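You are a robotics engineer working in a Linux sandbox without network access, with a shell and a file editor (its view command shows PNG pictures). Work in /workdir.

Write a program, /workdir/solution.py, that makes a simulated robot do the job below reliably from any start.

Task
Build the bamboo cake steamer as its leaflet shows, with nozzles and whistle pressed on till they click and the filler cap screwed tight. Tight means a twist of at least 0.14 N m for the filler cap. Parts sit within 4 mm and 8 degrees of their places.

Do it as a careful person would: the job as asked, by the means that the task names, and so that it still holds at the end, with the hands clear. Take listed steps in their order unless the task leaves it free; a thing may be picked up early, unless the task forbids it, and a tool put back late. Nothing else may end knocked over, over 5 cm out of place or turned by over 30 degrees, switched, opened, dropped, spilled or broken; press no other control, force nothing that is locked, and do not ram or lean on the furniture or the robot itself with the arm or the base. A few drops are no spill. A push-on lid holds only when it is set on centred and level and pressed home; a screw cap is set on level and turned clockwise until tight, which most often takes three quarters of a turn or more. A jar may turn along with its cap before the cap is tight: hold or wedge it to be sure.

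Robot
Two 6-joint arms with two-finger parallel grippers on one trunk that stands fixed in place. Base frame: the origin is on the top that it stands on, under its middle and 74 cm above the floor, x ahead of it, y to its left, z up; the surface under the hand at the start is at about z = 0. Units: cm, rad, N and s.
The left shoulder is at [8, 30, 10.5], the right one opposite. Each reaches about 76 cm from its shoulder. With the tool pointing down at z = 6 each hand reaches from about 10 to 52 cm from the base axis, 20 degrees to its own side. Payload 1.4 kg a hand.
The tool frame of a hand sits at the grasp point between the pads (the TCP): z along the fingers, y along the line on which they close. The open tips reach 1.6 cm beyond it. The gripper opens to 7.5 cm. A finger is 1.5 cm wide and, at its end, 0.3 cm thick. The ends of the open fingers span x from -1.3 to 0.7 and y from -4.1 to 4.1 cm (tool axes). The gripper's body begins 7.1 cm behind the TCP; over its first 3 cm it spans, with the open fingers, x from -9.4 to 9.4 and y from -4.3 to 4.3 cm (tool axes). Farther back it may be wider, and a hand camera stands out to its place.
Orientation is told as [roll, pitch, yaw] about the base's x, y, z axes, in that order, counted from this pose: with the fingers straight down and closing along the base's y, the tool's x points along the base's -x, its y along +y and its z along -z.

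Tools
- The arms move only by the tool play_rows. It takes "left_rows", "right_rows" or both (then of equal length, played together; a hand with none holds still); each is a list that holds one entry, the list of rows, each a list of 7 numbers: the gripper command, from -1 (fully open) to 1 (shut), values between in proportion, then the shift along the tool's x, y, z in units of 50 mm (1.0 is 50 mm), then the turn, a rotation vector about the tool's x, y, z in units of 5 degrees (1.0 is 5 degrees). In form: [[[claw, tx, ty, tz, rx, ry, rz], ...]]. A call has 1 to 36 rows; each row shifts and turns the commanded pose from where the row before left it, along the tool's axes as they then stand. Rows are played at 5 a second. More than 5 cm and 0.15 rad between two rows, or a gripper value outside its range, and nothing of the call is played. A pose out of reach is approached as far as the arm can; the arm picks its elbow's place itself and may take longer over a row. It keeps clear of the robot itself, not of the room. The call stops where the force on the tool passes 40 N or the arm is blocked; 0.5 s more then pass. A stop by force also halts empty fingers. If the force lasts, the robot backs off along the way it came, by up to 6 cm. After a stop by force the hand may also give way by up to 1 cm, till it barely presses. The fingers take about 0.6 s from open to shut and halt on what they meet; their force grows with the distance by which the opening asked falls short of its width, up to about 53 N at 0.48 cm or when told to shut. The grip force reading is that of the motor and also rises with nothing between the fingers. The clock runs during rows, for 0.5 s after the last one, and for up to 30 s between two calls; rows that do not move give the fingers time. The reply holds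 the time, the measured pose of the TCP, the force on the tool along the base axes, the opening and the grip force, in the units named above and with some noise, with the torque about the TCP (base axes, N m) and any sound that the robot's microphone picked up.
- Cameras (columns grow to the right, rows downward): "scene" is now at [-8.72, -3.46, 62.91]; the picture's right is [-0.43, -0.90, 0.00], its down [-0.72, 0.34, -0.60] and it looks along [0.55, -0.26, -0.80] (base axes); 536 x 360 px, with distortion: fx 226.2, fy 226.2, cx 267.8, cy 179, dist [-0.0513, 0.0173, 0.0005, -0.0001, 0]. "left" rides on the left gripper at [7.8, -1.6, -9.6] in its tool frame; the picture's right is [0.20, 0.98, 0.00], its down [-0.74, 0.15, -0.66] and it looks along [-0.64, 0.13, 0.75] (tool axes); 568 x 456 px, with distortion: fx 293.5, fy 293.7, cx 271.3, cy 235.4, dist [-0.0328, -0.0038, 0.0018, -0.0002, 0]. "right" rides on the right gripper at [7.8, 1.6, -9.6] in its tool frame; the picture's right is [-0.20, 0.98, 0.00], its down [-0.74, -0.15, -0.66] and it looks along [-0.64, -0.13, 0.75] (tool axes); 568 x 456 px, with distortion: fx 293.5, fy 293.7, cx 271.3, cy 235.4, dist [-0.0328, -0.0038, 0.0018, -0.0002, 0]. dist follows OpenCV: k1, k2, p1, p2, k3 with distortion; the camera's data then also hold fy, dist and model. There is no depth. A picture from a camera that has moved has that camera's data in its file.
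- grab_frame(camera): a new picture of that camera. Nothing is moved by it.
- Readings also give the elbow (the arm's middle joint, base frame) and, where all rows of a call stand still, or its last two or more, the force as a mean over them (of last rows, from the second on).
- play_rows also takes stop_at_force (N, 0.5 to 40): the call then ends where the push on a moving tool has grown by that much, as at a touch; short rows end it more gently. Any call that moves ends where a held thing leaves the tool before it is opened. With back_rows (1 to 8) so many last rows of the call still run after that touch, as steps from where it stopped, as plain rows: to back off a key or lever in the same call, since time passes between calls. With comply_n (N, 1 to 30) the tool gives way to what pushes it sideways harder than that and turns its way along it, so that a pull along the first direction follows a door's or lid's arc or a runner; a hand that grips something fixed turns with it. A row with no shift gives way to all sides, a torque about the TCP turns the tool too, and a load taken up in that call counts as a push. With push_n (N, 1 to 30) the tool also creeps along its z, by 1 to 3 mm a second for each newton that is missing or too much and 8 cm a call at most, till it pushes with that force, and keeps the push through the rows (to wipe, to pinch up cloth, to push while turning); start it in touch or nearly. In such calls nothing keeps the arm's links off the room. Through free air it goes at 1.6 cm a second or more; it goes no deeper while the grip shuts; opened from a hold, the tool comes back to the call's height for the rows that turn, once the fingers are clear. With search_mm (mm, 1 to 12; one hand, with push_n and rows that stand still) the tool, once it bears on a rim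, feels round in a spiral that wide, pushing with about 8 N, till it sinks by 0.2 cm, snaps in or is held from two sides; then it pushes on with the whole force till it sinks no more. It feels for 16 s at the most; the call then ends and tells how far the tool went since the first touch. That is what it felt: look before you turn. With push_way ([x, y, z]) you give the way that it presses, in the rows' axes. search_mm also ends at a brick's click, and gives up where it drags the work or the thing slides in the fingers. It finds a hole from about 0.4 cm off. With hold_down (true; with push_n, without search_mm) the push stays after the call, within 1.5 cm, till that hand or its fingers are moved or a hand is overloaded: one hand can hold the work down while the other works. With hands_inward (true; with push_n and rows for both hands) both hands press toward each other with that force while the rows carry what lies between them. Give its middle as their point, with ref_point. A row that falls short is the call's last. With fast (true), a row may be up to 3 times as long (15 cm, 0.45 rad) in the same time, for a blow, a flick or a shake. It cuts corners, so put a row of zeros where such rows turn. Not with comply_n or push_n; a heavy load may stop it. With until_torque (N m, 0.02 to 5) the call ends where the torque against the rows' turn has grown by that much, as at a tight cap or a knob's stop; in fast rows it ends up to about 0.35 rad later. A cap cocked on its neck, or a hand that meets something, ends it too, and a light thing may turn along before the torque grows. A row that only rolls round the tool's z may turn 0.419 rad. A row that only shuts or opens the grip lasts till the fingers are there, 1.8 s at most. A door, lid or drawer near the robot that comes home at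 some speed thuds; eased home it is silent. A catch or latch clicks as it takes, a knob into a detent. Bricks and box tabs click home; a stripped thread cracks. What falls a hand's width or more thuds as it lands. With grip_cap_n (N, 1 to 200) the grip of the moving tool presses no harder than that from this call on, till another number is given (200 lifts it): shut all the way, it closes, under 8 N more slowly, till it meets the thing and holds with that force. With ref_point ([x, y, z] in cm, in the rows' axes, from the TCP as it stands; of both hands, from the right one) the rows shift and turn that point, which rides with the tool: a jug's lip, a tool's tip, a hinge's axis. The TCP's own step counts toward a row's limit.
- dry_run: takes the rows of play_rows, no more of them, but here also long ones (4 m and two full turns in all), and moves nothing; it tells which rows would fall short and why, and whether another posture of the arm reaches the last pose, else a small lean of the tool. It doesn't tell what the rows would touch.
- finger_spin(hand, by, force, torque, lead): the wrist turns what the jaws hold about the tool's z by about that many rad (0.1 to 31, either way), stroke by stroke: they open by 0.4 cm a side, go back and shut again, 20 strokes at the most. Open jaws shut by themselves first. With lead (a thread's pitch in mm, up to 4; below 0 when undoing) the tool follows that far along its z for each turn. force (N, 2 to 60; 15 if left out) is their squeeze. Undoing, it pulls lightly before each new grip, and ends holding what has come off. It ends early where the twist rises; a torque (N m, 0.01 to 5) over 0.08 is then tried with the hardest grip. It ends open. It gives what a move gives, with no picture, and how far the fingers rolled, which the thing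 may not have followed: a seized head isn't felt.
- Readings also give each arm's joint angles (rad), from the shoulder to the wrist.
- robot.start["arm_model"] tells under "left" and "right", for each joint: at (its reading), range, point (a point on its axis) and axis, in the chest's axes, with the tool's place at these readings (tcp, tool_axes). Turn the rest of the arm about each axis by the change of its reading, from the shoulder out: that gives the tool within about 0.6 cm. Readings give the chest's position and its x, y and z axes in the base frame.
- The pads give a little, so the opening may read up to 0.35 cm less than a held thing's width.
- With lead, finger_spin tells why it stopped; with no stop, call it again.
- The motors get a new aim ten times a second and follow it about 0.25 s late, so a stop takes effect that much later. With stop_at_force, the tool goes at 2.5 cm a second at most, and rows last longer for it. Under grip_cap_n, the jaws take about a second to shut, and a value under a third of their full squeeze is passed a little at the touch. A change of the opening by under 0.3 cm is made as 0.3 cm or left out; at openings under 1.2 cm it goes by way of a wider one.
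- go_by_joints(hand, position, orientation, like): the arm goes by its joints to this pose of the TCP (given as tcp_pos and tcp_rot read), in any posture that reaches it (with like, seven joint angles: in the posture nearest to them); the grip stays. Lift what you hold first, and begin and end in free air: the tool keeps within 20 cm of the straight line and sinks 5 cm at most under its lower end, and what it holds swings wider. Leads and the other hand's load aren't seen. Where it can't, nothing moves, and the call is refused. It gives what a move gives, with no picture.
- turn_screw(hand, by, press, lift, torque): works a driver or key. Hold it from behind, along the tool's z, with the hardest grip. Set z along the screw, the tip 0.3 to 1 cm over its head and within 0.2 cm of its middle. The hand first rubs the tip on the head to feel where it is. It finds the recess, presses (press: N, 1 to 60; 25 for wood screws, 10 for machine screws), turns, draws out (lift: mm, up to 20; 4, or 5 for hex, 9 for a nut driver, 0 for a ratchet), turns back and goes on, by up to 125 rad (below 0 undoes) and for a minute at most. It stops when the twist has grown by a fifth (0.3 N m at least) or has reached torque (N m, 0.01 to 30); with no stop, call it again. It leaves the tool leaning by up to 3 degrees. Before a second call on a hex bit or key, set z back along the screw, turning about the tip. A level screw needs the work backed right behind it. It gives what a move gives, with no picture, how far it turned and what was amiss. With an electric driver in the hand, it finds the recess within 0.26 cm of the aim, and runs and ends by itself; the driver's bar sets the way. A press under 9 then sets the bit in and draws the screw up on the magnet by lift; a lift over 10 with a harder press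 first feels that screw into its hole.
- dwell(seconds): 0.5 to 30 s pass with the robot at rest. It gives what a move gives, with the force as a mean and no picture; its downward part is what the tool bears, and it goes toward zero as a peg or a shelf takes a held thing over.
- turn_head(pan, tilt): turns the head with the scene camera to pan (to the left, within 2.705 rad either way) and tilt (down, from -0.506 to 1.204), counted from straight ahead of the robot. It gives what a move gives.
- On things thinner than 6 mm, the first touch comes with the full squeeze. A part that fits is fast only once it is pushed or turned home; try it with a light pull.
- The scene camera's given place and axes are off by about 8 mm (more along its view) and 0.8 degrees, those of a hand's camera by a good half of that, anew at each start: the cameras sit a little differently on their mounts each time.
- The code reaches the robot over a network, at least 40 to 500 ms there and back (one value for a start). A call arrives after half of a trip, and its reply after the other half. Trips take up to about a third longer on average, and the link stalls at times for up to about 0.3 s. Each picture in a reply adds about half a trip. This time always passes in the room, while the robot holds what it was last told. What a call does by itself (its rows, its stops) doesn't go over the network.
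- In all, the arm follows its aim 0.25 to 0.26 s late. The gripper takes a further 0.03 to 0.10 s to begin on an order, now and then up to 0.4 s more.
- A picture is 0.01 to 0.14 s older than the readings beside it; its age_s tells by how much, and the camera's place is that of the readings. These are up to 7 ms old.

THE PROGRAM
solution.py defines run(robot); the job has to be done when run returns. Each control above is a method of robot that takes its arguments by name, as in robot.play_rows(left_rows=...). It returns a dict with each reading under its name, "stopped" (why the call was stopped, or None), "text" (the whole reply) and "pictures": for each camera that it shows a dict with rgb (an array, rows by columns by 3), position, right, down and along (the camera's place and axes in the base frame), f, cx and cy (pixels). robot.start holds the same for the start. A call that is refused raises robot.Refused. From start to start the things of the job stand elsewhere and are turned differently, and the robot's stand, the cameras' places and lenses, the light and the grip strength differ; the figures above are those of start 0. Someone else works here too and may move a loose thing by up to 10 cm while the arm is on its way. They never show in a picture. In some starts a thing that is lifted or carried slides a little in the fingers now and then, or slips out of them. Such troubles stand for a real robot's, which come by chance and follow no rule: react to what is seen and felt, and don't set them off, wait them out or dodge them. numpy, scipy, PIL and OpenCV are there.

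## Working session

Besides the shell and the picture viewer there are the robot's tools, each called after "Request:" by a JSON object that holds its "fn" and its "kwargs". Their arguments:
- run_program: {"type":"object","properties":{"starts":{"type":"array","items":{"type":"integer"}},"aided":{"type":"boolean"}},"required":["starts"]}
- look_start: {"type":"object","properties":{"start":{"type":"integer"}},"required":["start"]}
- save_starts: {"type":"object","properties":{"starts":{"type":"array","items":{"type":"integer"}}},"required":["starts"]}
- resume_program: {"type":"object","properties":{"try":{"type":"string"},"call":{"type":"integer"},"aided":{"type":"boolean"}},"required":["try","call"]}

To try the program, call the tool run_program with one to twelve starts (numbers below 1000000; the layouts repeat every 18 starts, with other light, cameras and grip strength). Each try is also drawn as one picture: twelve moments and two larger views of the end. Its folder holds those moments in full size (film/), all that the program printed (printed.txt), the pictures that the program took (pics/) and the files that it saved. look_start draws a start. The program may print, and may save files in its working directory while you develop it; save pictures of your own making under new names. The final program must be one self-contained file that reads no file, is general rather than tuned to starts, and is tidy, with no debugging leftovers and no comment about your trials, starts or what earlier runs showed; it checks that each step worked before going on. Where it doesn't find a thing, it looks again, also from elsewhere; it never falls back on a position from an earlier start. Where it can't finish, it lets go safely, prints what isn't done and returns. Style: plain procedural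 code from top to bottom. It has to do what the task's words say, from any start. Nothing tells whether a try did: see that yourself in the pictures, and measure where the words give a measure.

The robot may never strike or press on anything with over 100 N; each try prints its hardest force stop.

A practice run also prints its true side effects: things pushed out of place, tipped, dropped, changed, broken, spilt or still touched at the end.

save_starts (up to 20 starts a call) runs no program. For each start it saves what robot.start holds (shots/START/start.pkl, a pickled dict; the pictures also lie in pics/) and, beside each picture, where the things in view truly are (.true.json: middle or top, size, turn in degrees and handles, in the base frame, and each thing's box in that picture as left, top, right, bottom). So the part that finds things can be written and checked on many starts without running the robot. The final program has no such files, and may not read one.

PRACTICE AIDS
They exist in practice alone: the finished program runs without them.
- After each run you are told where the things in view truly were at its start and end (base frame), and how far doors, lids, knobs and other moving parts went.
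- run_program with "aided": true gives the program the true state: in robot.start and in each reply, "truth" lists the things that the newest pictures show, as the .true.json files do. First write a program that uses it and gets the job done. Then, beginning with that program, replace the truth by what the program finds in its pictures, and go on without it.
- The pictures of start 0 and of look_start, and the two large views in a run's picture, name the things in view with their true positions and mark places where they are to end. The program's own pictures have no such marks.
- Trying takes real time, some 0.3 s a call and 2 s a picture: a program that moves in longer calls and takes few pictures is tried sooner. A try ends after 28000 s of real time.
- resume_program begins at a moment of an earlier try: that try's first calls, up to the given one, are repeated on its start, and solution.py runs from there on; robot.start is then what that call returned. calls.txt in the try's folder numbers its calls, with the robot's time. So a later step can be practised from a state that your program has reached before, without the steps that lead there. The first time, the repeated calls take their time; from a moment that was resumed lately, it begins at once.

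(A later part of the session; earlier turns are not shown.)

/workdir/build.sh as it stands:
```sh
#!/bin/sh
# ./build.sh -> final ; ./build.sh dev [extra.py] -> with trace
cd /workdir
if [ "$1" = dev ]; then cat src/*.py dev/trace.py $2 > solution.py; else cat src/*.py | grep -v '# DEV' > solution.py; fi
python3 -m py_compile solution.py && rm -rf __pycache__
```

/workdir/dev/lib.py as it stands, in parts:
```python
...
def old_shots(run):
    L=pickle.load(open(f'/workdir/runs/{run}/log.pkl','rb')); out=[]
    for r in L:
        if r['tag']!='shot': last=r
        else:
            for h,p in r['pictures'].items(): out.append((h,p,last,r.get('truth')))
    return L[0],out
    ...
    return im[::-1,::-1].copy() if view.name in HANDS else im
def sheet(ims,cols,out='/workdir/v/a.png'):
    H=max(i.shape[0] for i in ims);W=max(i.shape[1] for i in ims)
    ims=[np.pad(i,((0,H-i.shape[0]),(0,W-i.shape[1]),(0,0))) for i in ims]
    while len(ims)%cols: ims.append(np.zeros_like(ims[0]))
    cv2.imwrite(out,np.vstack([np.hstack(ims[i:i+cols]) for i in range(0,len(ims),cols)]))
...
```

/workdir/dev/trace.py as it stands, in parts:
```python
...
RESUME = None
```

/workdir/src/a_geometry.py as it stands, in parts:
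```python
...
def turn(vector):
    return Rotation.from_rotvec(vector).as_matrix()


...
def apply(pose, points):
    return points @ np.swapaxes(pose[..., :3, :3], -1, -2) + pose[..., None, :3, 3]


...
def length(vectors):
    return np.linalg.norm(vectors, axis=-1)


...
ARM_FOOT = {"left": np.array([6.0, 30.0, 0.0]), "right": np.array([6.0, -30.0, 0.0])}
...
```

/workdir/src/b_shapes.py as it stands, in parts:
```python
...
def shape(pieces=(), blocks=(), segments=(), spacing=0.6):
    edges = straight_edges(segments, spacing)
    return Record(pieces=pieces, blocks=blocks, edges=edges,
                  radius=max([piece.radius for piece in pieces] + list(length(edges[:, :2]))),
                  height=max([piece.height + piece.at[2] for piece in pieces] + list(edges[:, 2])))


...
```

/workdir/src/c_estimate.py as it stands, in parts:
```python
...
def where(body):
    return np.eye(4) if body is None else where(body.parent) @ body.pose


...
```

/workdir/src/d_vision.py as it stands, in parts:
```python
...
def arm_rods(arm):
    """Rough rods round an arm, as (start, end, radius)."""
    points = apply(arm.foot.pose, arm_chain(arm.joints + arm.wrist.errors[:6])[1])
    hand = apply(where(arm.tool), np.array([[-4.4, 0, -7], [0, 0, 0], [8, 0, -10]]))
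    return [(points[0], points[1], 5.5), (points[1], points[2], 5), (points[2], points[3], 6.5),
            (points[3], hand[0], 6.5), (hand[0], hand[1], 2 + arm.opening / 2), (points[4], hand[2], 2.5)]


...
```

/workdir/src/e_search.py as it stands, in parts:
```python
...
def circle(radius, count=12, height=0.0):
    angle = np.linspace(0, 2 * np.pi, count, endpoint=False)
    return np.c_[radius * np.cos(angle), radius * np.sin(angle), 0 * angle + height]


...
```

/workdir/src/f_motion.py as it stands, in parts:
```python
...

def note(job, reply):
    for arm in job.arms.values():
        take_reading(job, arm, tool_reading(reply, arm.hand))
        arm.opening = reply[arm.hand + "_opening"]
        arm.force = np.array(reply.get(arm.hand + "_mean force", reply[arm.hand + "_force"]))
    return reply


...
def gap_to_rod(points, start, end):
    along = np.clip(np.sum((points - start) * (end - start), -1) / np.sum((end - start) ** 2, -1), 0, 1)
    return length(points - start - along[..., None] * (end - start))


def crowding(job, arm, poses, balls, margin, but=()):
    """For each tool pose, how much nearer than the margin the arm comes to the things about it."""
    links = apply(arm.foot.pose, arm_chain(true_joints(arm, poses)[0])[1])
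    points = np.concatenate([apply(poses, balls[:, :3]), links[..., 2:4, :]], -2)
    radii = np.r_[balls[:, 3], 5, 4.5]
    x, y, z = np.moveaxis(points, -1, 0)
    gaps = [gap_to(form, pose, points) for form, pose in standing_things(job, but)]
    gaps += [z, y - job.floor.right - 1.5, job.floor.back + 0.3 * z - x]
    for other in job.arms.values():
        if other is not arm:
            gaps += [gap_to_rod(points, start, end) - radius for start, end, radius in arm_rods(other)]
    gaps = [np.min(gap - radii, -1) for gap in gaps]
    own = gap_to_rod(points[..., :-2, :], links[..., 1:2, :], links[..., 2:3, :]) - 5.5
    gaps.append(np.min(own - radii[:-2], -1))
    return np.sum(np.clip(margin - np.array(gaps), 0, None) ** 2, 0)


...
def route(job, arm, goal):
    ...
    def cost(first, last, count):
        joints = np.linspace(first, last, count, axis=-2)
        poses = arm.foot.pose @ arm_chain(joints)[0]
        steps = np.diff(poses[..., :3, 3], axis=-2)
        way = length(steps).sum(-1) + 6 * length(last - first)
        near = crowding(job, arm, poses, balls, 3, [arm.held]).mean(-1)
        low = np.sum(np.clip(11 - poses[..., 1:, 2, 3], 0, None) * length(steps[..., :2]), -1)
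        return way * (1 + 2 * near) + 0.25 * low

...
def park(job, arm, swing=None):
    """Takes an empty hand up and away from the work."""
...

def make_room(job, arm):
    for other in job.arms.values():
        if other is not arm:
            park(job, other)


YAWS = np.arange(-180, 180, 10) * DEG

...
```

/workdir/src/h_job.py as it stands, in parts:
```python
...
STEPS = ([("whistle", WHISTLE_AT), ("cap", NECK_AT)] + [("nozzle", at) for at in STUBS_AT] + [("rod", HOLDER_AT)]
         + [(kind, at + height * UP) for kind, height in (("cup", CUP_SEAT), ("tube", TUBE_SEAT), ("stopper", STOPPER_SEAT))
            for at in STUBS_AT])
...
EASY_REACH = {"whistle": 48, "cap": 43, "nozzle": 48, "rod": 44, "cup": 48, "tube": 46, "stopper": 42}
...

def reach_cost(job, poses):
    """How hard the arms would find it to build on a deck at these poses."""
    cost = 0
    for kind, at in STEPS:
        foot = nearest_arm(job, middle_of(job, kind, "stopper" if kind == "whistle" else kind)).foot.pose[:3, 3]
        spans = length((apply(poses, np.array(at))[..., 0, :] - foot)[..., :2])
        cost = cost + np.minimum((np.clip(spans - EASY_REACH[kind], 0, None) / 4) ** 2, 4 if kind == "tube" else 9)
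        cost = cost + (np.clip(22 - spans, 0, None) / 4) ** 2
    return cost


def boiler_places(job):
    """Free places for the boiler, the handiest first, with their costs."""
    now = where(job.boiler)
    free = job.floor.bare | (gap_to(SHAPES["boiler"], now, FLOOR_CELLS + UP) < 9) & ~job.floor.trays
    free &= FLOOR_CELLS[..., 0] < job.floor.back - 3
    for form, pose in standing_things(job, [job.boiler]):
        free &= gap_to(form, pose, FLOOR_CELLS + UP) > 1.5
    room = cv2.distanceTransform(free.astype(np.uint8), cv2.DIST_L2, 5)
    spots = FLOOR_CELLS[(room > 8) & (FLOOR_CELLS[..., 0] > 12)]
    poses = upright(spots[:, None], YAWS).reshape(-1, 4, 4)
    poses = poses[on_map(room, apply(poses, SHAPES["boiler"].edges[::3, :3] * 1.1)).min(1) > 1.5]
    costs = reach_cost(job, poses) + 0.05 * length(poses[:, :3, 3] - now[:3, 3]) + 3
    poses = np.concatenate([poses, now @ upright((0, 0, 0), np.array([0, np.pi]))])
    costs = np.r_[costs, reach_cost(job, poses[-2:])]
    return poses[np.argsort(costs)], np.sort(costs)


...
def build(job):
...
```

```bash
cd /workdir && python3 - <<'E'
s=open('src/a_geometry.py').read()
s=s.replace("    return Rotation.from_rotvec(vector).as_matrix()\n","    vector = np.array(vector, float)\n    return Rotation.from_rotvec(vector.reshape(-1, 3)).as_matrix().reshape(vector.shape + (3,))\n")
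open('src/a_geometry.py','w').write(s)
E
./build.sh dev; python3 dev/fake.py 1; grep -E "====|TAKE|plan|END|SETB|place" /tmp/out.txt | head -70
```

```text
out of reach
out of reach
out of reach
out of reach
out of reach
out of reach
==== BOILER (35.50 18.10 0.00 y-89 l0.0) call 12 cpu 2
 plan boi0 3.7 left (29.00 11.00 0.00 y-10 l0.0)
 TAKE left boi0 (35.50 18.10 0.00 y-89 l0.0) grip (28.09 18.28 6.85 y-89 l160.0)
 place (29.00 11.00 0.00 y-10 l0.0)
==== FIT deck [0.  0.  7.2] call 23 cpu 3
 plan dec1 4.0 left (28.99 11.00 6.70 y-10 l0.0)
 TAKE left dec1 (26.00 49.00 0.40 y-88 l0.0) grip (26.96 49.23 4.35 y-38 l160.0)
 place (28.99 11.00 6.70 y-10 l0.0)
==== FIT whistle [10.02  4.2   1.02] call 33 cpu 3
 plan whi4 3.8 left (39.59 13.40 7.22 y-10 l0.0)
 TAKE left whi4 (48.10 -13.00 0.40 y-90 l0.0) grip (47.73 -12.56 5.19 y-50 l140.0)
 place (39.59 13.40 7.22 y-70 l0.0)
==== FIT cap [-8.52  4.    1.02] call 45 cpu 4
 plan cap2 8.6 left (21.30 16.42 7.22 y-10 l0.0)
 TAKE left cap2 (48.10 -5.00 0.40 y-90 l0.0) grip (47.68 -4.85 2.88 y-20 l150.0)
 place (21.30 16.42 7.22 y-90 l0.0)
==== FIT nozzle [-9.92 -3.61  1.02] call 55 cpu 4
 plan noz7 7.4 left (18.60 9.17 7.22 y-10 l0.0)
 plan noz11 8.1 left (18.60 9.17 7.22 y-10 l0.0)
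 plan noz15 7.4 left (18.60 9.17 7.22 y-10 l0.0)
 plan noz19 11.3 left (18.60 9.17 7.22 y-10 l0.0)
 TAKE left noz7 (31.80 -14.50 0.40 y20 l0.0) grip (31.61 -14.17 3.47 y-60 l155.0)
 place (18.60 9.17 7.22 y20 l0.0)
==== FIT nozzle [-3.31 -3.61  1.02] call 67 cpu 5
 plan noz11 8.1 left (25.11 8.02 7.22 y-10 l0.0)
 plan noz15 7.4 left (25.11 8.02 7.22 y-10 l0.0)
 plan noz19 11.3 left (25.11 8.02 7.22 y-10 l0.0)
 TAKE left noz15 (22.10 -18.00 0.40 y-90 l0.0) grip (22.15 -17.70 3.50 y-100 l160.0)
 place (25.11 8.02 7.22 y-40 l0.0)
==== FIT nozzle [ 3.31 -3.61  1.02] call 79 cpu 5
 plan noz11 8.1 left (31.63 6.87 7.22 y-10 l0.0)
 plan noz19 10.9 left (31.63 6.87 7.22 y-10 l0.0)
 TAKE left noz11 (22.10 -23.00 0.40 y-90 l0.0) grip (21.95 -22.58 3.43 y-70 l150.0)
 place (31.63 6.87 7.22 y-60 l0.0)
==== FIT nozzle [ 9.92 -3.61  1.02] call 91 cpu 6
 plan noz19 10.9 left (38.14 5.73 7.22 y-10 l0.0)
 TAKE left noz19 (22.10 -13.00 0.40 y-90 l0.0) grip (21.80 -12.95 3.50 y-10 l160.0)
 place (38.14 5.73 7.22 y-120 l0.0)
==== FIT rod [5.02 4.81 1.02] call 103 cpu 6
 plan rod3 942.9 right (34.77 14.87 7.22 y-10 l0.0)
 SETBACK out of reach
==== FIT rod [5.02 4.81 1.02] call 103 cpu 6
 plan rod3 942.9 right (34.77 14.87 7.22 y-10 l0.0)
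 SETBACK out of reach
==== FIT rod [5.02 4.81 1.02] call 103 cpu 6
 plan rod3 942.9 right (34.77 14.87 7.22 y-10 l0.0)
 SETBACK out of reach
==== FIT cup [-9.92 -3.61  2.52] call 103 cpu 7
 plan cup8 0.6 left (18.60 9.17 8.72 y-10 l0.0)
 plan cup12 0.1 left (18.60 9.17 8.72 y-10 l0.0)
 plan cup16 0.0 left (18.60 9.17 8.72 y-10 l0.0)
 plan cup20 2.0 right (18.60 9.17 8.72 y-10 l0.0)
 TAKE left cup16 (25.20 -13.50 0.40 y1 l0.0) grip (25.09 -13.21 3.55 y-69 l160.0)
 place (18.60 9.17 8.72 y10 l0.0)
==== FIT cup [-3.31 -3.61  2.52] call 113 cpu 7
 plan cup8 0.8 left (25.11 8.02 8.72 y-10 l0.0)
 plan cup12 0.2 left (25.11 8.02 8.72 y-10 l0.0)
 plan cup20 12.3 left (25.11 8.02 8.72 y-10 l0.0)
 TAKE left cup12 (16.40 -0.40 0.00 y-56 l0.0) grip (16.34 -0.17 3.17 y-76 l165.0)
 place (25.11 8.02 8.72 y-40 l0.0)
==== FIT cup [ 3.31 -3.61  2.52] call 123 cpu 8
 plan cup8 1.3 left (31.63 6.87 8.72 y-10 l0.0)
 plan cup20 12.1 left (31.63 6.87 8.72 y-10 l0.0)
 TAKE left cup8 (32.30 -4.20 0.40 y-90 l0.0) grip (32.00 -4.25 3.55 y10 l160.0)
 place (31.63 6.87 8.72 y-140 l0.0)
==== FIT cup [ 9.92 -3.61  2.52] call 133 cpu 8
 plan cup20 12.2 left (38.14 5.73 8.72 y-10 l0.0)
 TAKE left cup20 (32.30 -25.80 0.40 y-90 l0.0) grip (32.01 -25.30 3.39 y-60 l140.0)
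 place (38.14 5.73 8.72 y-80 l0.0)
==== FIT tube [-9.92 -3.61  4.42] call 143 cpu 9
```

```bash
cd /workdir && python3 - <<'E'
s=open('src/h_job.py').read()
a=s.index('def reach_cost'); b=s.index('def boiler_places')
s=s[:a]+'''def reach_cost(job, poses):
    """How hard the arms would find it to build on a deck at these poses, handing parts over where they must."""
    total = 0
    parts = sorted(job.parts[2:], key=lambda part: part.kind)
    for part, (kind, at) in zip(parts, sorted(STEPS, key=lambda step: step[0])):
        costs = []
        for foot in ARM_FOOT.values():
            spans = length((apply(poses, np.array(at))[..., 0, :] - foot)[..., :2])
            fetch = np.clip((length(where(part)[:3, 3] - foot) - 50) / 4, 0, 2) * (not part.lost)
            costs.append(fetch + ((spans - np.clip(spans, 22, EASY_REACH[kind])) / 4) ** 2)
        total = total + np.min(costs, 0)
    return total


'''+s[b:]
open('src/h_job.py','w').write(s)
E
./build.sh dev; for i in 3 7; do python3 dev/fake.py $i | uniq -c; grep -E "BOILER|TAKE|END|SETB|plan boi" /tmp/out.txt | uniq | head -30; done
```

```text
     18 out of reach
==== BOILER (31.70 12.30 0.00 y92 l0.0) call 12 cpu 2
 plan boi0 3.0 right (22.00 6.00 0.00 y-20 l0.0)
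 TAKE right boi0 (31.70 12.30 0.00 y-88 l0.0) grip (24.31 11.73 6.85 y92 l160.0)
 SETBACK out of reach
 TAKE left cap2 (48.10 -10.00 0.40 y-90 l0.0) grip (47.77 -9.60 2.84 y-50 l145.0)
 TAKE left noz19 (22.10 -18.00 0.40 y-90 l0.0) grip (21.99 -17.71 3.50 y-70 l160.0)
 TAKE left noz7 (18.90 -6.10 0.00 y72 l0.0) grip (18.89 -5.87 3.12 y-88 l165.0)
 TAKE left noz15 (22.10 -23.00 0.40 y-90 l0.0) grip (21.95 -22.58 3.43 y-70 l150.0)
 TAKE left noz11 (22.10 -28.00 0.40 y-90 l0.0) grip (21.90 -27.46 3.34 y-70 l140.0)
 SETBACK out of reach
 TAKE left cup8 (32.30 -9.20 0.40 y-90 l0.0) grip (32.18 -9.00 3.57 y-60 l165.0)
 TAKE left cup12 (32.30 -16.40 0.40 y-90 l0.0) grip (32.11 -16.07 3.52 y-60 l155.0)
 TAKE left cup16 (32.30 -23.60 0.40 y-90 l0.0) grip (32.01 -23.10 3.39 y-60 l140.0)
 SETBACK out of reach
 TAKE left tub5 (40.30 54.10 0.40 y-94 l0.0) grip (40.05 53.92 6.15 y36 l160.0)
 TAKE left tub9 (39.70 46.90 0.40 y-94 l0.0) grip (39.42 46.77 6.15 y26 l160.0)
 TAKE left tub13 (39.20 39.70 0.40 y-94 l0.0) grip (38.98 39.64 6.17 y16 l165.0)
 TAKE left tub17 (45.10 10.20 0.00 y-165 l0.0) grip (44.82 10.33 5.75 y-25 l160.0)
 TAKE left sto6 (40.30 -9.20 0.40 y-90 l0.0) grip (39.93 -9.13 3.82 y-10 l155.0)
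 TAKE left sto10 (40.30 -16.40 0.40 y-90 l0.0) grip (39.90 -16.07 3.74 y-40 l145.0)
 SETBACK out of reach
END calls 172 clock 0 real 12 cpu 12
==== BOILER (29.80 -24.20 0.00 y-9 l0.0) call 14 cpu 2
 plan boi0 0.0 right (31.00 -20.00 0.00 y-180 l0.0)
 TAKE right boi0 (29.80 -24.20 0.00 y171 l0.0) grip (28.34 -31.47 6.85 y-9 l160.0)
 TAKE right dec1 (26.70 5.20 0.40 y-83 l0.0) grip (27.87 5.04 4.35 y87 l160.0)
 TAKE right whi4 (48.10 -58.00 0.40 y-90 l0.0) grip (47.83 -57.85 5.35 y-30 l160.0)
 TAKE right cap2 (48.10 -50.00 0.40 y-90 l0.0) grip (47.90 -49.88 2.97 y-30 l165.0)
 TAKE right noz7 (21.80 -50.40 0.40 y-30 l0.0) grip (21.65 -50.22 3.52 y-50 l165.0)
 TAKE right noz19 (22.10 -58.00 0.40 y-90 l0.0) grip (21.95 -57.73 3.50 y-60 l160.0)
 TAKE right noz15 (22.10 -63.00 0.40 y-90 l0.0) grip (21.95 -62.73 3.50 y-60 l160.0)
 TAKE right noz11 (22.10 -68.00 0.40 y-90 l0.0) grip (21.88 -67.92 3.52 y-20 l165.0)
 TAKE right rod3 (48.10 -68.00 0.40 y-90 l0.0) grip (47.66 -67.63 8.49 y-40 l140.0)
 TAKE right cup8 (28.40 -46.90 0.40 y95 l0.0) grip (28.15 -46.72 3.55 y-35 l160.0)
 TAKE right cup20 (32.30 -70.80 0.40 y-90 l0.0) grip (32.15 -70.53 3.55 y-60 l160.0)
 TAKE right cup16 (16.80 -68.70 0.00 y-169 l0.0) grip (16.74 -68.40 3.15 y-79 l160.0)
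 TAKE right cup12 (9.10 -47.70 0.00 y-161 l0.0) grip (9.21 -47.41 3.15 y-111 l160.0)
 TAKE right tub13 (42.00 3.50 0.40 y-83 l0.0) grip (41.79 3.27 6.15 y47 l160.0)
 TAKE right tub17 (39.50 -4.10 0.40 y123 l0.0) grip (39.24 -4.27 6.15 y33 l160.0)
 TAKE right tub9 (41.10 10.60 0.40 y-83 l0.0) grip (40.79 10.27 6.08 y47 l150.0)
 TAKE right tub5 (40.20 17.80 0.40 y-83 l0.0) grip (39.88 17.31 5.99 y57 l140.0)
 TAKE right sto6 (40.30 -49.20 0.40 y-90 l0.0) grip (40.03 -49.05 3.85 y-30 l160.0)
 TAKE right sto10 (40.30 -56.40 0.40 y-90 l0.0) grip (40.06 -56.20 3.85 y-40 l160.0)
 TAKE right sto14 (40.30 -63.60 0.40 y-90 l0.0) grip (40.06 -63.40 3.85 y-40 l160.0)
 TAKE right sto18 (40.30 -70.80 0.40 y-90 l0.0) grip (40.06 -70.51 3.82 y-50 l155.0)
END calls 234 clock 0 real 12 cpu 12
```

```bash
cd /workdir && python3 - <<'E'
s=open('src/f_motion.py').read()
s=s.replace('''    for other in job.arms.values():
        if other is not arm:
            gaps += [gap_to_rod(points, start, end) - radius for start, end, radius in arm_rods(other)]
''','''    gaps += [gap_to_rod(points, start, end) - radius for start, end, radius in rods]
''').replace("margin, but=()):\n    \"\"\"For each","margin, but=(), rods=()):\n    \"\"\"For each")
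s=s.replace("3, [arm.held]).mean(-1)","3, [arm.held], arm_rods(other_arm(job, arm))).mean(-1)")
s=s.replace('''def make_room(job, arm):
    for other in job.arms.values():
        if other is not arm:
            park(job, other)


''','')
s=s.replace('''def note(job''','''def other_arm(job, arm):
    return job.arms["left" if arm.hand == "right" else "right"]


def note(job''')
open('src/f_motion.py','w').write(s)
E
sed -i 's/make_room(job, arm)/park(job, other_arm(job, arm))/' src/*.py
./build.sh dev; for i in 3; do python3 dev/fake.py $i | uniq -c; grep -E "BOILER|TAKE|END|SETB|plan boi" /tmp/out.txt | uniq | cut -c1-18 | tr -d '\n'; done
cat > dev/x1.py <<'E'
_b=build
def build(job):
    job.seats=[job.seats[i] for i in (0,1,3,7,8,12,16)]
    _b(job); park(job,job.busy)
E
./build.sh dev dev/x1.py
```

```text
==== BOILER (31.70 plan boi0 3.0 rig TAKE right boi0 ( TAKE left dec1 (2 TAKE right whi4 ( TAKE right cap2 ( TAKE right noz7 ( TAKE right noz19  TAKE right noz15  TAKE right noz11  TAKE right rod3 ( TAKE right cup12  TAKE right cup16  TAKE right cup20  TAKE right cup8 ( TAKE left tub5 (4 TAKE left tub9 (3 TAKE left tub13 ( TAKE left tub17 ( TAKE left sto6 (4 TAKE right sto14  TAKE right sto18  TAKE right sto10 END calls 237 cloc
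```

Request:
{"fn": "run_program", "kwargs": {"starts": [3,7], "aided": true}}

```text
start 3: the program ran to its end; ended at 67 s after 31 calls; force stops 0; side effects: putu boiler is still touched; picture: runs/007_start3/film.png
truly, at the start (base frame, cm): steamer boiler middle [31.7, 12.3, 4.0], turned 92.0 degrees; steam deck middle [24.5, 44.4, 2.6], turned -94.0 degrees; sieve cup middle [32.3, -9.2, 2.0], turned -90.0 degrees; bamboo tube middle [40.3, 54.1, 3.5], turned -94.0 degrees; tube stopper middle [40.3, -9.2, 2.0], turned -90.0 degrees; sieve cup middle [32.3, -16.4, 2.0], turned -90.0 degrees; bamboo tube middle [39.7, 46.9, 3.5], turned -94.0 degrees; tube stopper middle [40.3, -16.4, 2.0], turned -90.0 degrees; sieve cup middle [32.3, -23.6, 2.0], turned -90.0 degrees; bamboo tube middle [39.2, 39.7, 3.5], turned -94.0 degrees; tube stopper middle [40.3, -23.6, 2.0], turned -90.0 degrees; sieve cup middle [32.3, -30.8, 2.0], turned -90.0 degrees; bamboo tube middle [45.1, 10.2, 3.1], turned -165.0 degrees; tube stopper middle [40.3, -30.8, 2.0], turned -90.0 degrees; push rod middle [48.1, -28.0, 4.5], turned -90.0 degrees; steam nozzle middle [18.9, -6.1, 1.6], turned 72.0 degrees
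truly, at the end (base frame, cm): steamer boiler middle [21.1, 8.2, 5.7], turned 171.0 degrees; steam deck middle [24.5, 44.4, 2.6], turned -94.0 degrees; sieve cup middle [32.3, -9.2, 2.0], turned -90.0 degrees; tube stopper middle [40.3, -9.2, 2.0], turned -90.0 degrees; sieve cup middle [32.3, -16.4, 2.0], turned -90.0 degrees; tube stopper middle [40.3, -16.4, 2.0], turned -90.0 degrees; sieve cup middle [32.3, -23.6, 2.0], turned -90.0 degrees; bamboo tube middle [39.2, 39.7, 3.5], turned -94.0 degrees; tube stopper middle [40.3, -23.6, 2.0], turned -90.0 degrees; sieve cup middle [32.3, -30.8, 2.0], turned -90.0 degrees; bamboo tube middle [45.1, 10.2, 3.1], turned -165.0 degrees; tube stopper middle [40.3, -30.8, 2.0], turned -90.0 degrees; push rod middle [48.1, -28.0, 4.5], turned -90.0 degrees; steam nozzle middle [18.9, -6.1, 1.6], turned 72.0 degrees; steam nozzle middle [7.8, -7.0, 1.6], turned 70.0 degrees; steam nozzle middle [22.3, -21.0, 2.0], turned -91.0 degrees
File "solution.py", line 1392, in g
    try: r = f(*a, **k)
             ~^^^^^^^^^
  File "solution.py", line 1186, in line_up
    travel(job, arm, carrying(part, where(seat.base) @ local, depth + 1.8), pace=2 if part.kind in LARGE else 3)
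    ~~~~~~^^^^^^^^^^^^^^^^^^^^^^^^^^^^^^^^^^^^^^^^^^^^^^^^^^^^^^^^^^^^^^^^^^^^^^^^^^^^^^^^^^^^^^^^^^^^^^^^^^^^^^
  File "solution.py", line 1027, in travel
    raise Setback("the arm fell short of its goal")
<run_path>.Setback: the arm fell short of its goal

start 7: the program ran to its end; ended at 117 s after 58 calls; force stops 0; side effects: none; picture: runs/007_start7/film.png
truly, at the start (base frame, cm): steamer boiler middle [29.8, -24.2, 4.0], turned -9.0 degrees; steam deck middle [26.7, 5.2, 2.6], turned -83.0 degrees; sieve cup middle [28.4, -46.9, 2.0], turned 95.0 degrees; bamboo tube middle [40.2, 17.8, 3.5], turned -83.0 degrees; tube stopper middle [40.3, -49.2, 2.0], turned -90.0 degrees; sieve cup middle [9.1, -47.7, 1.6], turned -161.0 degrees; bamboo tube middle [41.1, 10.6, 3.5], turned -83.0 degrees; tube stopper middle [40.3, -56.4, 2.0], turned -90.0 degrees; sieve cup middle [16.8, -68.7, 1.6], turned -169.0 degrees; bamboo tube middle [42.0, 3.5, 3.5], turned -83.0 degrees; tube stopper middle [40.3, -63.6, 2.0], turned -90.0 degrees; sieve cup middle [32.3, -70.8, 2.0], turned -90.0 degrees; bamboo tube middle [39.5, -4.1, 3.5], turned 123.0 degrees; tube stopper middle [40.3, -70.8, 2.0], turned -90.0 degrees; push rod middle [48.1, -68.0, 4.5], turned -90.0 degrees; steam nozzle middle [21.8, -50.4, 2.0], turned -30.0 degrees
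truly, at the end (base frame, cm): steamer boiler middle [31.5, -19.5, 4.0], turned 0.0 degrees; steam deck middle [30.9, -19.4, 9.8], turned 180.0 degrees; sieve cup middle [28.4, -46.9, 2.0], turned 95.0 degrees; bamboo tube middle [40.2, 17.8, 3.5], turned -83.0 degrees; tube stopper middle [40.3, -49.2, 2.0], turned -90.0 degrees; sieve cup middle [9.1, -47.7, 1.6], turned -161.0 degrees; bamboo tube middle [41.1, 10.6, 3.5], turned -83.0 degrees; tube stopper middle [40.3, -56.4, 2.0], turned -90.0 degrees; bamboo tube middle [42.0, 3.5, 3.5], turned -83.0 degrees; tube stopper middle [40.3, -63.6, 2.0], turned -90.0 degrees; bamboo tube middle [39.5, -4.1, 3.5], turned 123.0 degrees; tube stopper middle [40.3, -70.8, 2.0], turned -90.0 degrees; push rod middle [48.1, -68.0, 4.5], turned -90.0 degrees; steam nozzle middle [21.8, -50.4, 2.0], turned -30.0 degrees; steam nozzle middle [27.4, -59.3, 2.0], turned 115.0 degrees; steam nozzle middle [32.8, -58.9, 2.0], turned -4.0 degrees
truly, parts that move: brown carton back wall turns from 90 (shut) to 0 (open) degrees: 178 at the start, 178 to 178 on the way, 178 at the end
~^^^^^
  File "solution.py", line 1344, in build
    fit(job, seat)
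    ~~~^^^^^^^^^^^
  File "solution.py", line 1392, in g
    try: r = f(*a, **k)
             ~^^^^^^^^^
  File "solution.py", line 1326, in fit
    (cost, arm, hold), part = min([(plan_carry(job, part, place), part) for part in loose], key=lambda plan: plan[0][0])
                              ~~~^^^^^^^^^^^^^^^^^^^^^^^^^^^^^^^^^^^^^^^^^^^^^^^^^^^^^^^^^^^^^^^^^^^^^^^^^^^^^^^^^^^^^^^
ValueError: min() iterable argument is empty
```

```bash
cd /workdir; cat > dev/ov.py <<'E'
import sys,cv2,numpy as np,glob,pickle,os
# usage: ov.py run cols scale n1 n2 ... (n or n:crop) -> v/a.png ; env RAW=1 no overlay, CROP=x0,y0,x1,y1 (upright picture)
run,cols,sc=glob.glob('/workdir/runs/'+sys.argv[1])[0],int(sys.argv[2]),float(sys.argv[3]); ims=[]
ns=[]
for a in sys.argv[4:]:
    lo,hi=(a.split('-')*2)[:2]; ns+=[n for n in range(int(lo),int(hi)+1) if glob.glob(run+'/pics/%03d_*.png'%n)]
for n in ns:
    f=sorted(glob.glob(run+'/pics/%03d_*.png'%n))[-1]; im=cv2.resize(cv2.imread(f),None,fx=sc,fy=sc,interpolation=cv2.INTER_AREA if sc<1 else cv2.INTER_CUBIC)
    if os.path.exists(run+'/ov_%03d.pkl'%n) and not os.environ.get('RAW'):
        for u in pickle.load(open(run+'/ov_%03d.pkl'%n,'rb')):
            for x in u.astype(float)[::1 if sc>1.2 else 2]: cv2.circle(im,tuple(np.round(((x+.5)*sc-.5)*8).astype(int).tolist()),3,(0,255,255),-1,cv2.LINE_AA,3)
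    if 'scene' not in f: im=im[::-1,::-1].copy()
    if os.environ.get('CROP'): x0,y0,x1,y1=[int(sc*int(a)) for a in os.environ['CROP'].split(',')]; im=im[y0:y1,x0:x1].copy()
    cv2.putText(im,f.split('/')[-1][:-4],(4,14),0,0.5,(0,255,255),1); ims.append(im)
H=max(i.shape[0] for i in ims);W=max(i.shape[1] for i in ims)
ims=[np.pad(i,((0,H-i.shape[0]),(0,W-i.shape[1]),(0,0))) for i in ims]
while len(ims)%cols: ims.append(np.zeros_like(ims[0]))
cv2.imwrite(os.environ.get('OUT','/workdir/v/a.png'),np.vstack([np.hstack(ims[i:i+cols]) for i in range(0,len(ims),cols)]))
E
cut -c1-330 runs/007_start3/out.txt | head -75; python3 dev/ov.py 007_start3 4 0.65 1-40
```

```text
#1 t3 play l n9  [40.03, 29.81, 26.91] F [0.6, -0.8, 1.4] M [0.0, 0.04, -0.03] o 7.5 g 0.1  
     trail [ 0.03 -0.06 -0.09] [ 0.09  0.22 -0.  ] tool (40.03 29.81 26.91 y-0 l145.2) 
#2 t5 play r n9  [39.97, -29.96, 26.91] F [0.3, -0.5, 0.3] M [0.03, -0.01, 0.02] o 7.5 g 0.1  
     trail [-0.03  0.04 -0.09] [ 0.09  0.22 -0.05] tool (39.97 -29.96 26.91 y-0 l145.2) 
#3 t9 play l n17  [12.0, 63.31, 27.05] F [0.1, 0.8, 0.1] M [-0.01, 0.03, 0.0] o 7.5 g 0.1  
     trail [ 0.1  -0.17  0.05] [ 0.15  0.16 -0.06] tool (12.00 63.31 27.05 y80 l144.9) 
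#4 LOOK scene +dec1:61(23.88 43.57 0.40 y-94 l0.0) +boi0:85(30.94 11.32 0.00 y92 l0.0) +tub5:83(38.74 38.86 0.40 y0 l0.0) +tub9:82(39.26 46.03 0.40 y-0 l0.0) +tub13:77(39.74 53.24 0.40 y-0 l0.0) ?tub17:47 +sto6:66(39.96 -32.06 0.40 y-0 l0.0) +sto10:65(39.82 -24.64 0.40 y0 l0.0) +sto14:63(39.74 -17.33 0.40 y0 l0.0) +sto18:62(39.7
   truth boi0 d[-0.82 -0.76 -0.  ] z[0.0, 8.0] T0
#5 t19 play r n13  [25.57, -2.13, 26.96] F [-0.5, -0.4, -0.3] M [0.01, -0.03, 0.01] o 7.5 g 0.1  
     trail [ 0.07  0.02 -0.04] [ 0.07 -0.11  0.26] tool (25.57 -2.13 26.96 y55 l144.9) 
#6 LOOK scene boi0:84/0 dec1:61/0 cup20:68/0 cup12:69/0 cup8:52/0 cup16:75/0 sto18:66/1 sto14:62/0 sto6:66/0 tub5:84/0 tub9:81/0 tub13:77/0 noz7:70/0 noz19:58/0 noz11:60/0 noz15:58/0 rod3:67/0 whi4:36/0 ?tub17:49 lost: ['tub17']
   truth boi0 d[-0.74 -0.68 -0.  ] z[0.0, 8.0] T0
#7 t23 play r n13  [39.92, -30.11, 27.08] F [-0.8, 1.2, -0.7] M [-0.03, -0.03, -0.01] o 7.5 g 0.1  
     trail [-0.08 -0.11  0.08] [-0.09 -0.18 -0.07] tool (39.92 -30.11 27.08 y-0 l144.8) 
#8 t26 play l n14  [16.23, 42.66, 15.4] F [-0.5, 0.5, 0.2] M [0.02, -0.01, -0.03] o 7.5 g 0.1  
     trail [-0.07  0.03  0.  ] [-0.05  0.3   0.17] tool (16.23 42.66 15.40 y9 l155.3) 
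#9 LOOK left dec1:67/2 tub5:79/0 tub9:81/0 ?tub17:17 lost: ['tub17']
   truth boi0 d[-0.53 -0.5   0.  ] z[0.0, 8.0] T0
#10 t28 play l n4  [16.31, 43.65, 16.7] F [-0.4, 0.3, -0.3] M [-0.01, 0.01, -0.02] o 7.5 g 0.1  
     trail [-0.04  0.06 -0.04] [ 0.05 -0.09 -0.03] tool (16.26 42.69 16.36 y8 l154.9) 
#11 LOOK left dec1:71/3 tub5:81/2 tub9:80/1 ?tub17:12 lost: ['tub17']
   truth boi0 d[-0.54 -0.6   0.  ] z[0.0, 8.0] T0
#12 t30 play l n4  [16.26, 43.76, 16.76] F [-0.5, -0.2, -0.5] M [0.0, 0.0, 0.02] o 7.5 g 0.0  
     trail [-0.04  0.01  0.01] [-0.09  0.06  0.17] tool (16.25 42.68 16.41 y8 l155.1) 
#13 LOOK left dec1:71/0 tub5:81/0 tub9:82/0 ?tub17:15 lost: ['tub17']
   truth boi0 d[-0.55 -0.6   0.  ] z[0.0, 8.0] T0
#14 t32 play l n3  [16.27, 43.74, 16.75] F [0.1, -0.8, -0.6] M [-0.02, -0.01, 0.0] o 2.52 g 0.1  
     trail [-0.03 -0.01  0.  ] [-0.09  0.06  0.17] tool (16.26 42.66 16.41 y8 l155.1) 
#15 LOOK left dec1:71/0 tub5:82/0 tub9:77/0 ?tub17:13 lost: ['tub17']
   truth boi0 d[-0.55 -0.59  0.  ] z[0.0, 8.0] T0
#16 t36 play l n14  [10.82, 64.35, 27.29] F [0.3, -1.2, -1.6] M [-0.03, -0.02, -0.01] o 7.48 g 0.0  
     trail [-0.04 -0.15  0.03] [-0.17  0.01 -0.39] tool (11.60 63.30 26.77 y80 l145.2) 
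#17 t38 play r n9  [28.14, -19.12, 15.33] F [1.2, 0.8, 1.1] M [-0.02, 0.03, 0.01] o 7.5 g 0.1  
     trail [ 0.05 -0.04 -0.07] [0.04 0.19 0.42] tool (28.14 -19.12 15.33 y-11 l155.2) 
#18 LOOK right cup12:78/0 cup20:77/2 cup8:75/2 cup16:69/1 sto14:79/2 sto18:76/1 sto10:64/0 sto6:75/0 cap2:72/1 noz15:72/1 rod3:60/0 whi4:45/0 ?tub17:0 lost: ['tub17']
   truth boi0 d[-0.38 -0.45 -0.  ] z[0.0, 8.0] T0
#19 t41 play r n5  [28.7, -19.43, 11.96] F [-0.5, -0.4, -0.4] M [-0.02, 0.0, -0.04] o 7.5 g 0.0  
     trail [ 0.08  0.02 -0.01] [-0.14 -0.14 -0.11] tool (28.16 -19.10 12.40 y-11 l164.8) 
#20 LOOK right cup12:78/1 cup20:71/1 cup8:78/2 cup16:70/1 sto14:73/1 sto18:77/1 sto10:57/0 sto6:71/0 cap2:63/2 noz15:70/0 rod3:57/1 whi4:47/0 ?tub17:0 lost: ['tub17']
   truth boi0 d[-0.31 -0.36 -0.  ] z[0.0, 8.0] T0
#21 t43 play r n4  [28.51, -19.42, 12.13] F [-0.2, 0.7, 0.5] M [0.0, -0.01, 0.01] o 7.5 g 0.2  
     trail [ 0.08 -0.01 -0.01] [ 0.21 -0.01 -0.03] tool (28.17 -19.09 12.39 y-11 l165.0) 
#22 LOOK right cup12:79/1 cup20:70/1 cup8:76/1 cup16:62/0 sto14:75/0 sto18:76/0 sto10:57/0 sto6:70/0 cap2:56/1 noz15:71/0 rod3:56/1 whi4:54/0 ?tub17:0 lost: ['tub17']
   truth boi0 d[-0.3  -0.36 -0.  ] z[0.0, 8.0] T0
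#23 t45 play r n3  [28.52, -19.43, 12.12] F [0.1, -1.1, 0.0] M [0.0, -0.01, 0.0] o 2.52 g 0.1  
     trail [ 0.09 -0.02 -0.02] [ 0.21 -0.01 -0.03] tool (28.19 -19.11 12.36 y-11 l165.0) 
#24 LOOK right cup12:76/1 cup20:69/0 cup8:75/1 cup16:67/0 sto14:78/0 sto18:76/0 sto10:56/0 sto6:72/0 cap2:73/0 noz15:71/0 rod3:50/1 whi4:51/0 ?tub17:0 lost: ['tub17']
   truth boi0 d[-0.31 -0.37 -0.  ] z[0.0, 8.0] T0
==== BOILER (31.39 11.93 -0.00 y92 l0.0) call 24 cpu 12
 plan boi0 3.5 left (22.00 6.00 0.00 y-10 l0.0)
 TAKE left boi0 (31.39 11.93 -0.00 y-88 l0.0) grip (38.78 12.53 6.84 y-88 l160.0)
  #25 t49 play r n10  [39.59, -30.49, 25.95] F [-1.1, -0.1, -0.5] M [0.03, -0.02, -0.01] o 7.5 g 0.0  
       trail [-0.01 -0.12  0.02] [ 0.09 -0.23 -0.1 ] tool (39.12 -30.32 26.65 y-0 l144.8) 
  #26 t55 play l n29  [39.86, 15.52, 11.25] F [0.8, -0.2, 1.2] M [0.01, -0.02, -0.02] o 2.78 g 0.1  
       trail [0.09 0.05 0.09] [ 0.04 -0.1   0.23] tool (38.79 14.58 10.73 y-87 l160.1) 
  #27 LOOK left boi0:82/4 sto18:-6/8 sto18:26/6 cap2:60/3 +tub17:76(44.48 9.76 -0.00 y0 l0.0) lost: []
     truth boi0 d[-0.52 -0.27 -0.01] z[0.0, 8.0] T0
  #28 t58 play l n6  [38.77, 12.95, 6.98] F [1.2, 0.0, -0.3] M [0.0, 0.0, 0.02] o 2.78 g 0.0  
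       trail [-0.06  0.08  0.02] [ 0.31 -0.12 -0.14] tool (38.48 12.77 6.76 y-87 l160.2) 
  #29 t59 play l n3  [38.8, 12.78, 6.99] F [0.8, -0.4, 0.7] M [0.05, 0.03, 0.1] o 0.28 g 55.9  
       trail [-0.03 -0.09  0.03] [-0.04  0.01  0.15] tool (38.51 12.60 6.77 y-87 l159.9) 
  #30 t60 play l n4  [39.96, 13.2, 9.43] F [0.3, 1.3, -16.6] M [0.02, -1.14, 0.05] o 0.36 g 56.0  
       trail [ 1.12  0.29 -0.73] [ 1.8  -2.69 -1.06] tool (39.64 12.99 9.21 y-88 l161.4) held (32.56 12.81 2.09 y-88 l3.2)
 LINE UP
  #31 t67 play l n27  [21.94, 14.39, 9.85] F [-0.2, -0.7, -14.8] M [0.86, -0.36, -0.04] o 0.36 g 56.1  
       trail [-1.48  1.39  0.85] [3.92 3.22 0.81] tool (21.63 14.71 9.49 y-9 l163.3) held (20.27 7.84 2.29 y-9 l5.0)
  SETBACK the arm fell short of its goal
Traceback (most recent call last):
  File "solution.py", line 1440, in run
    else: _run(_Robot(robot))
          ~~~~^^^^^^^^^^^^^^^
  File "solution.py", line 1356, in run
    station_boiler(job)
    ~~~~~~~~~~~~~~^^^^^
  File "solution.py", line 1392, in g
```

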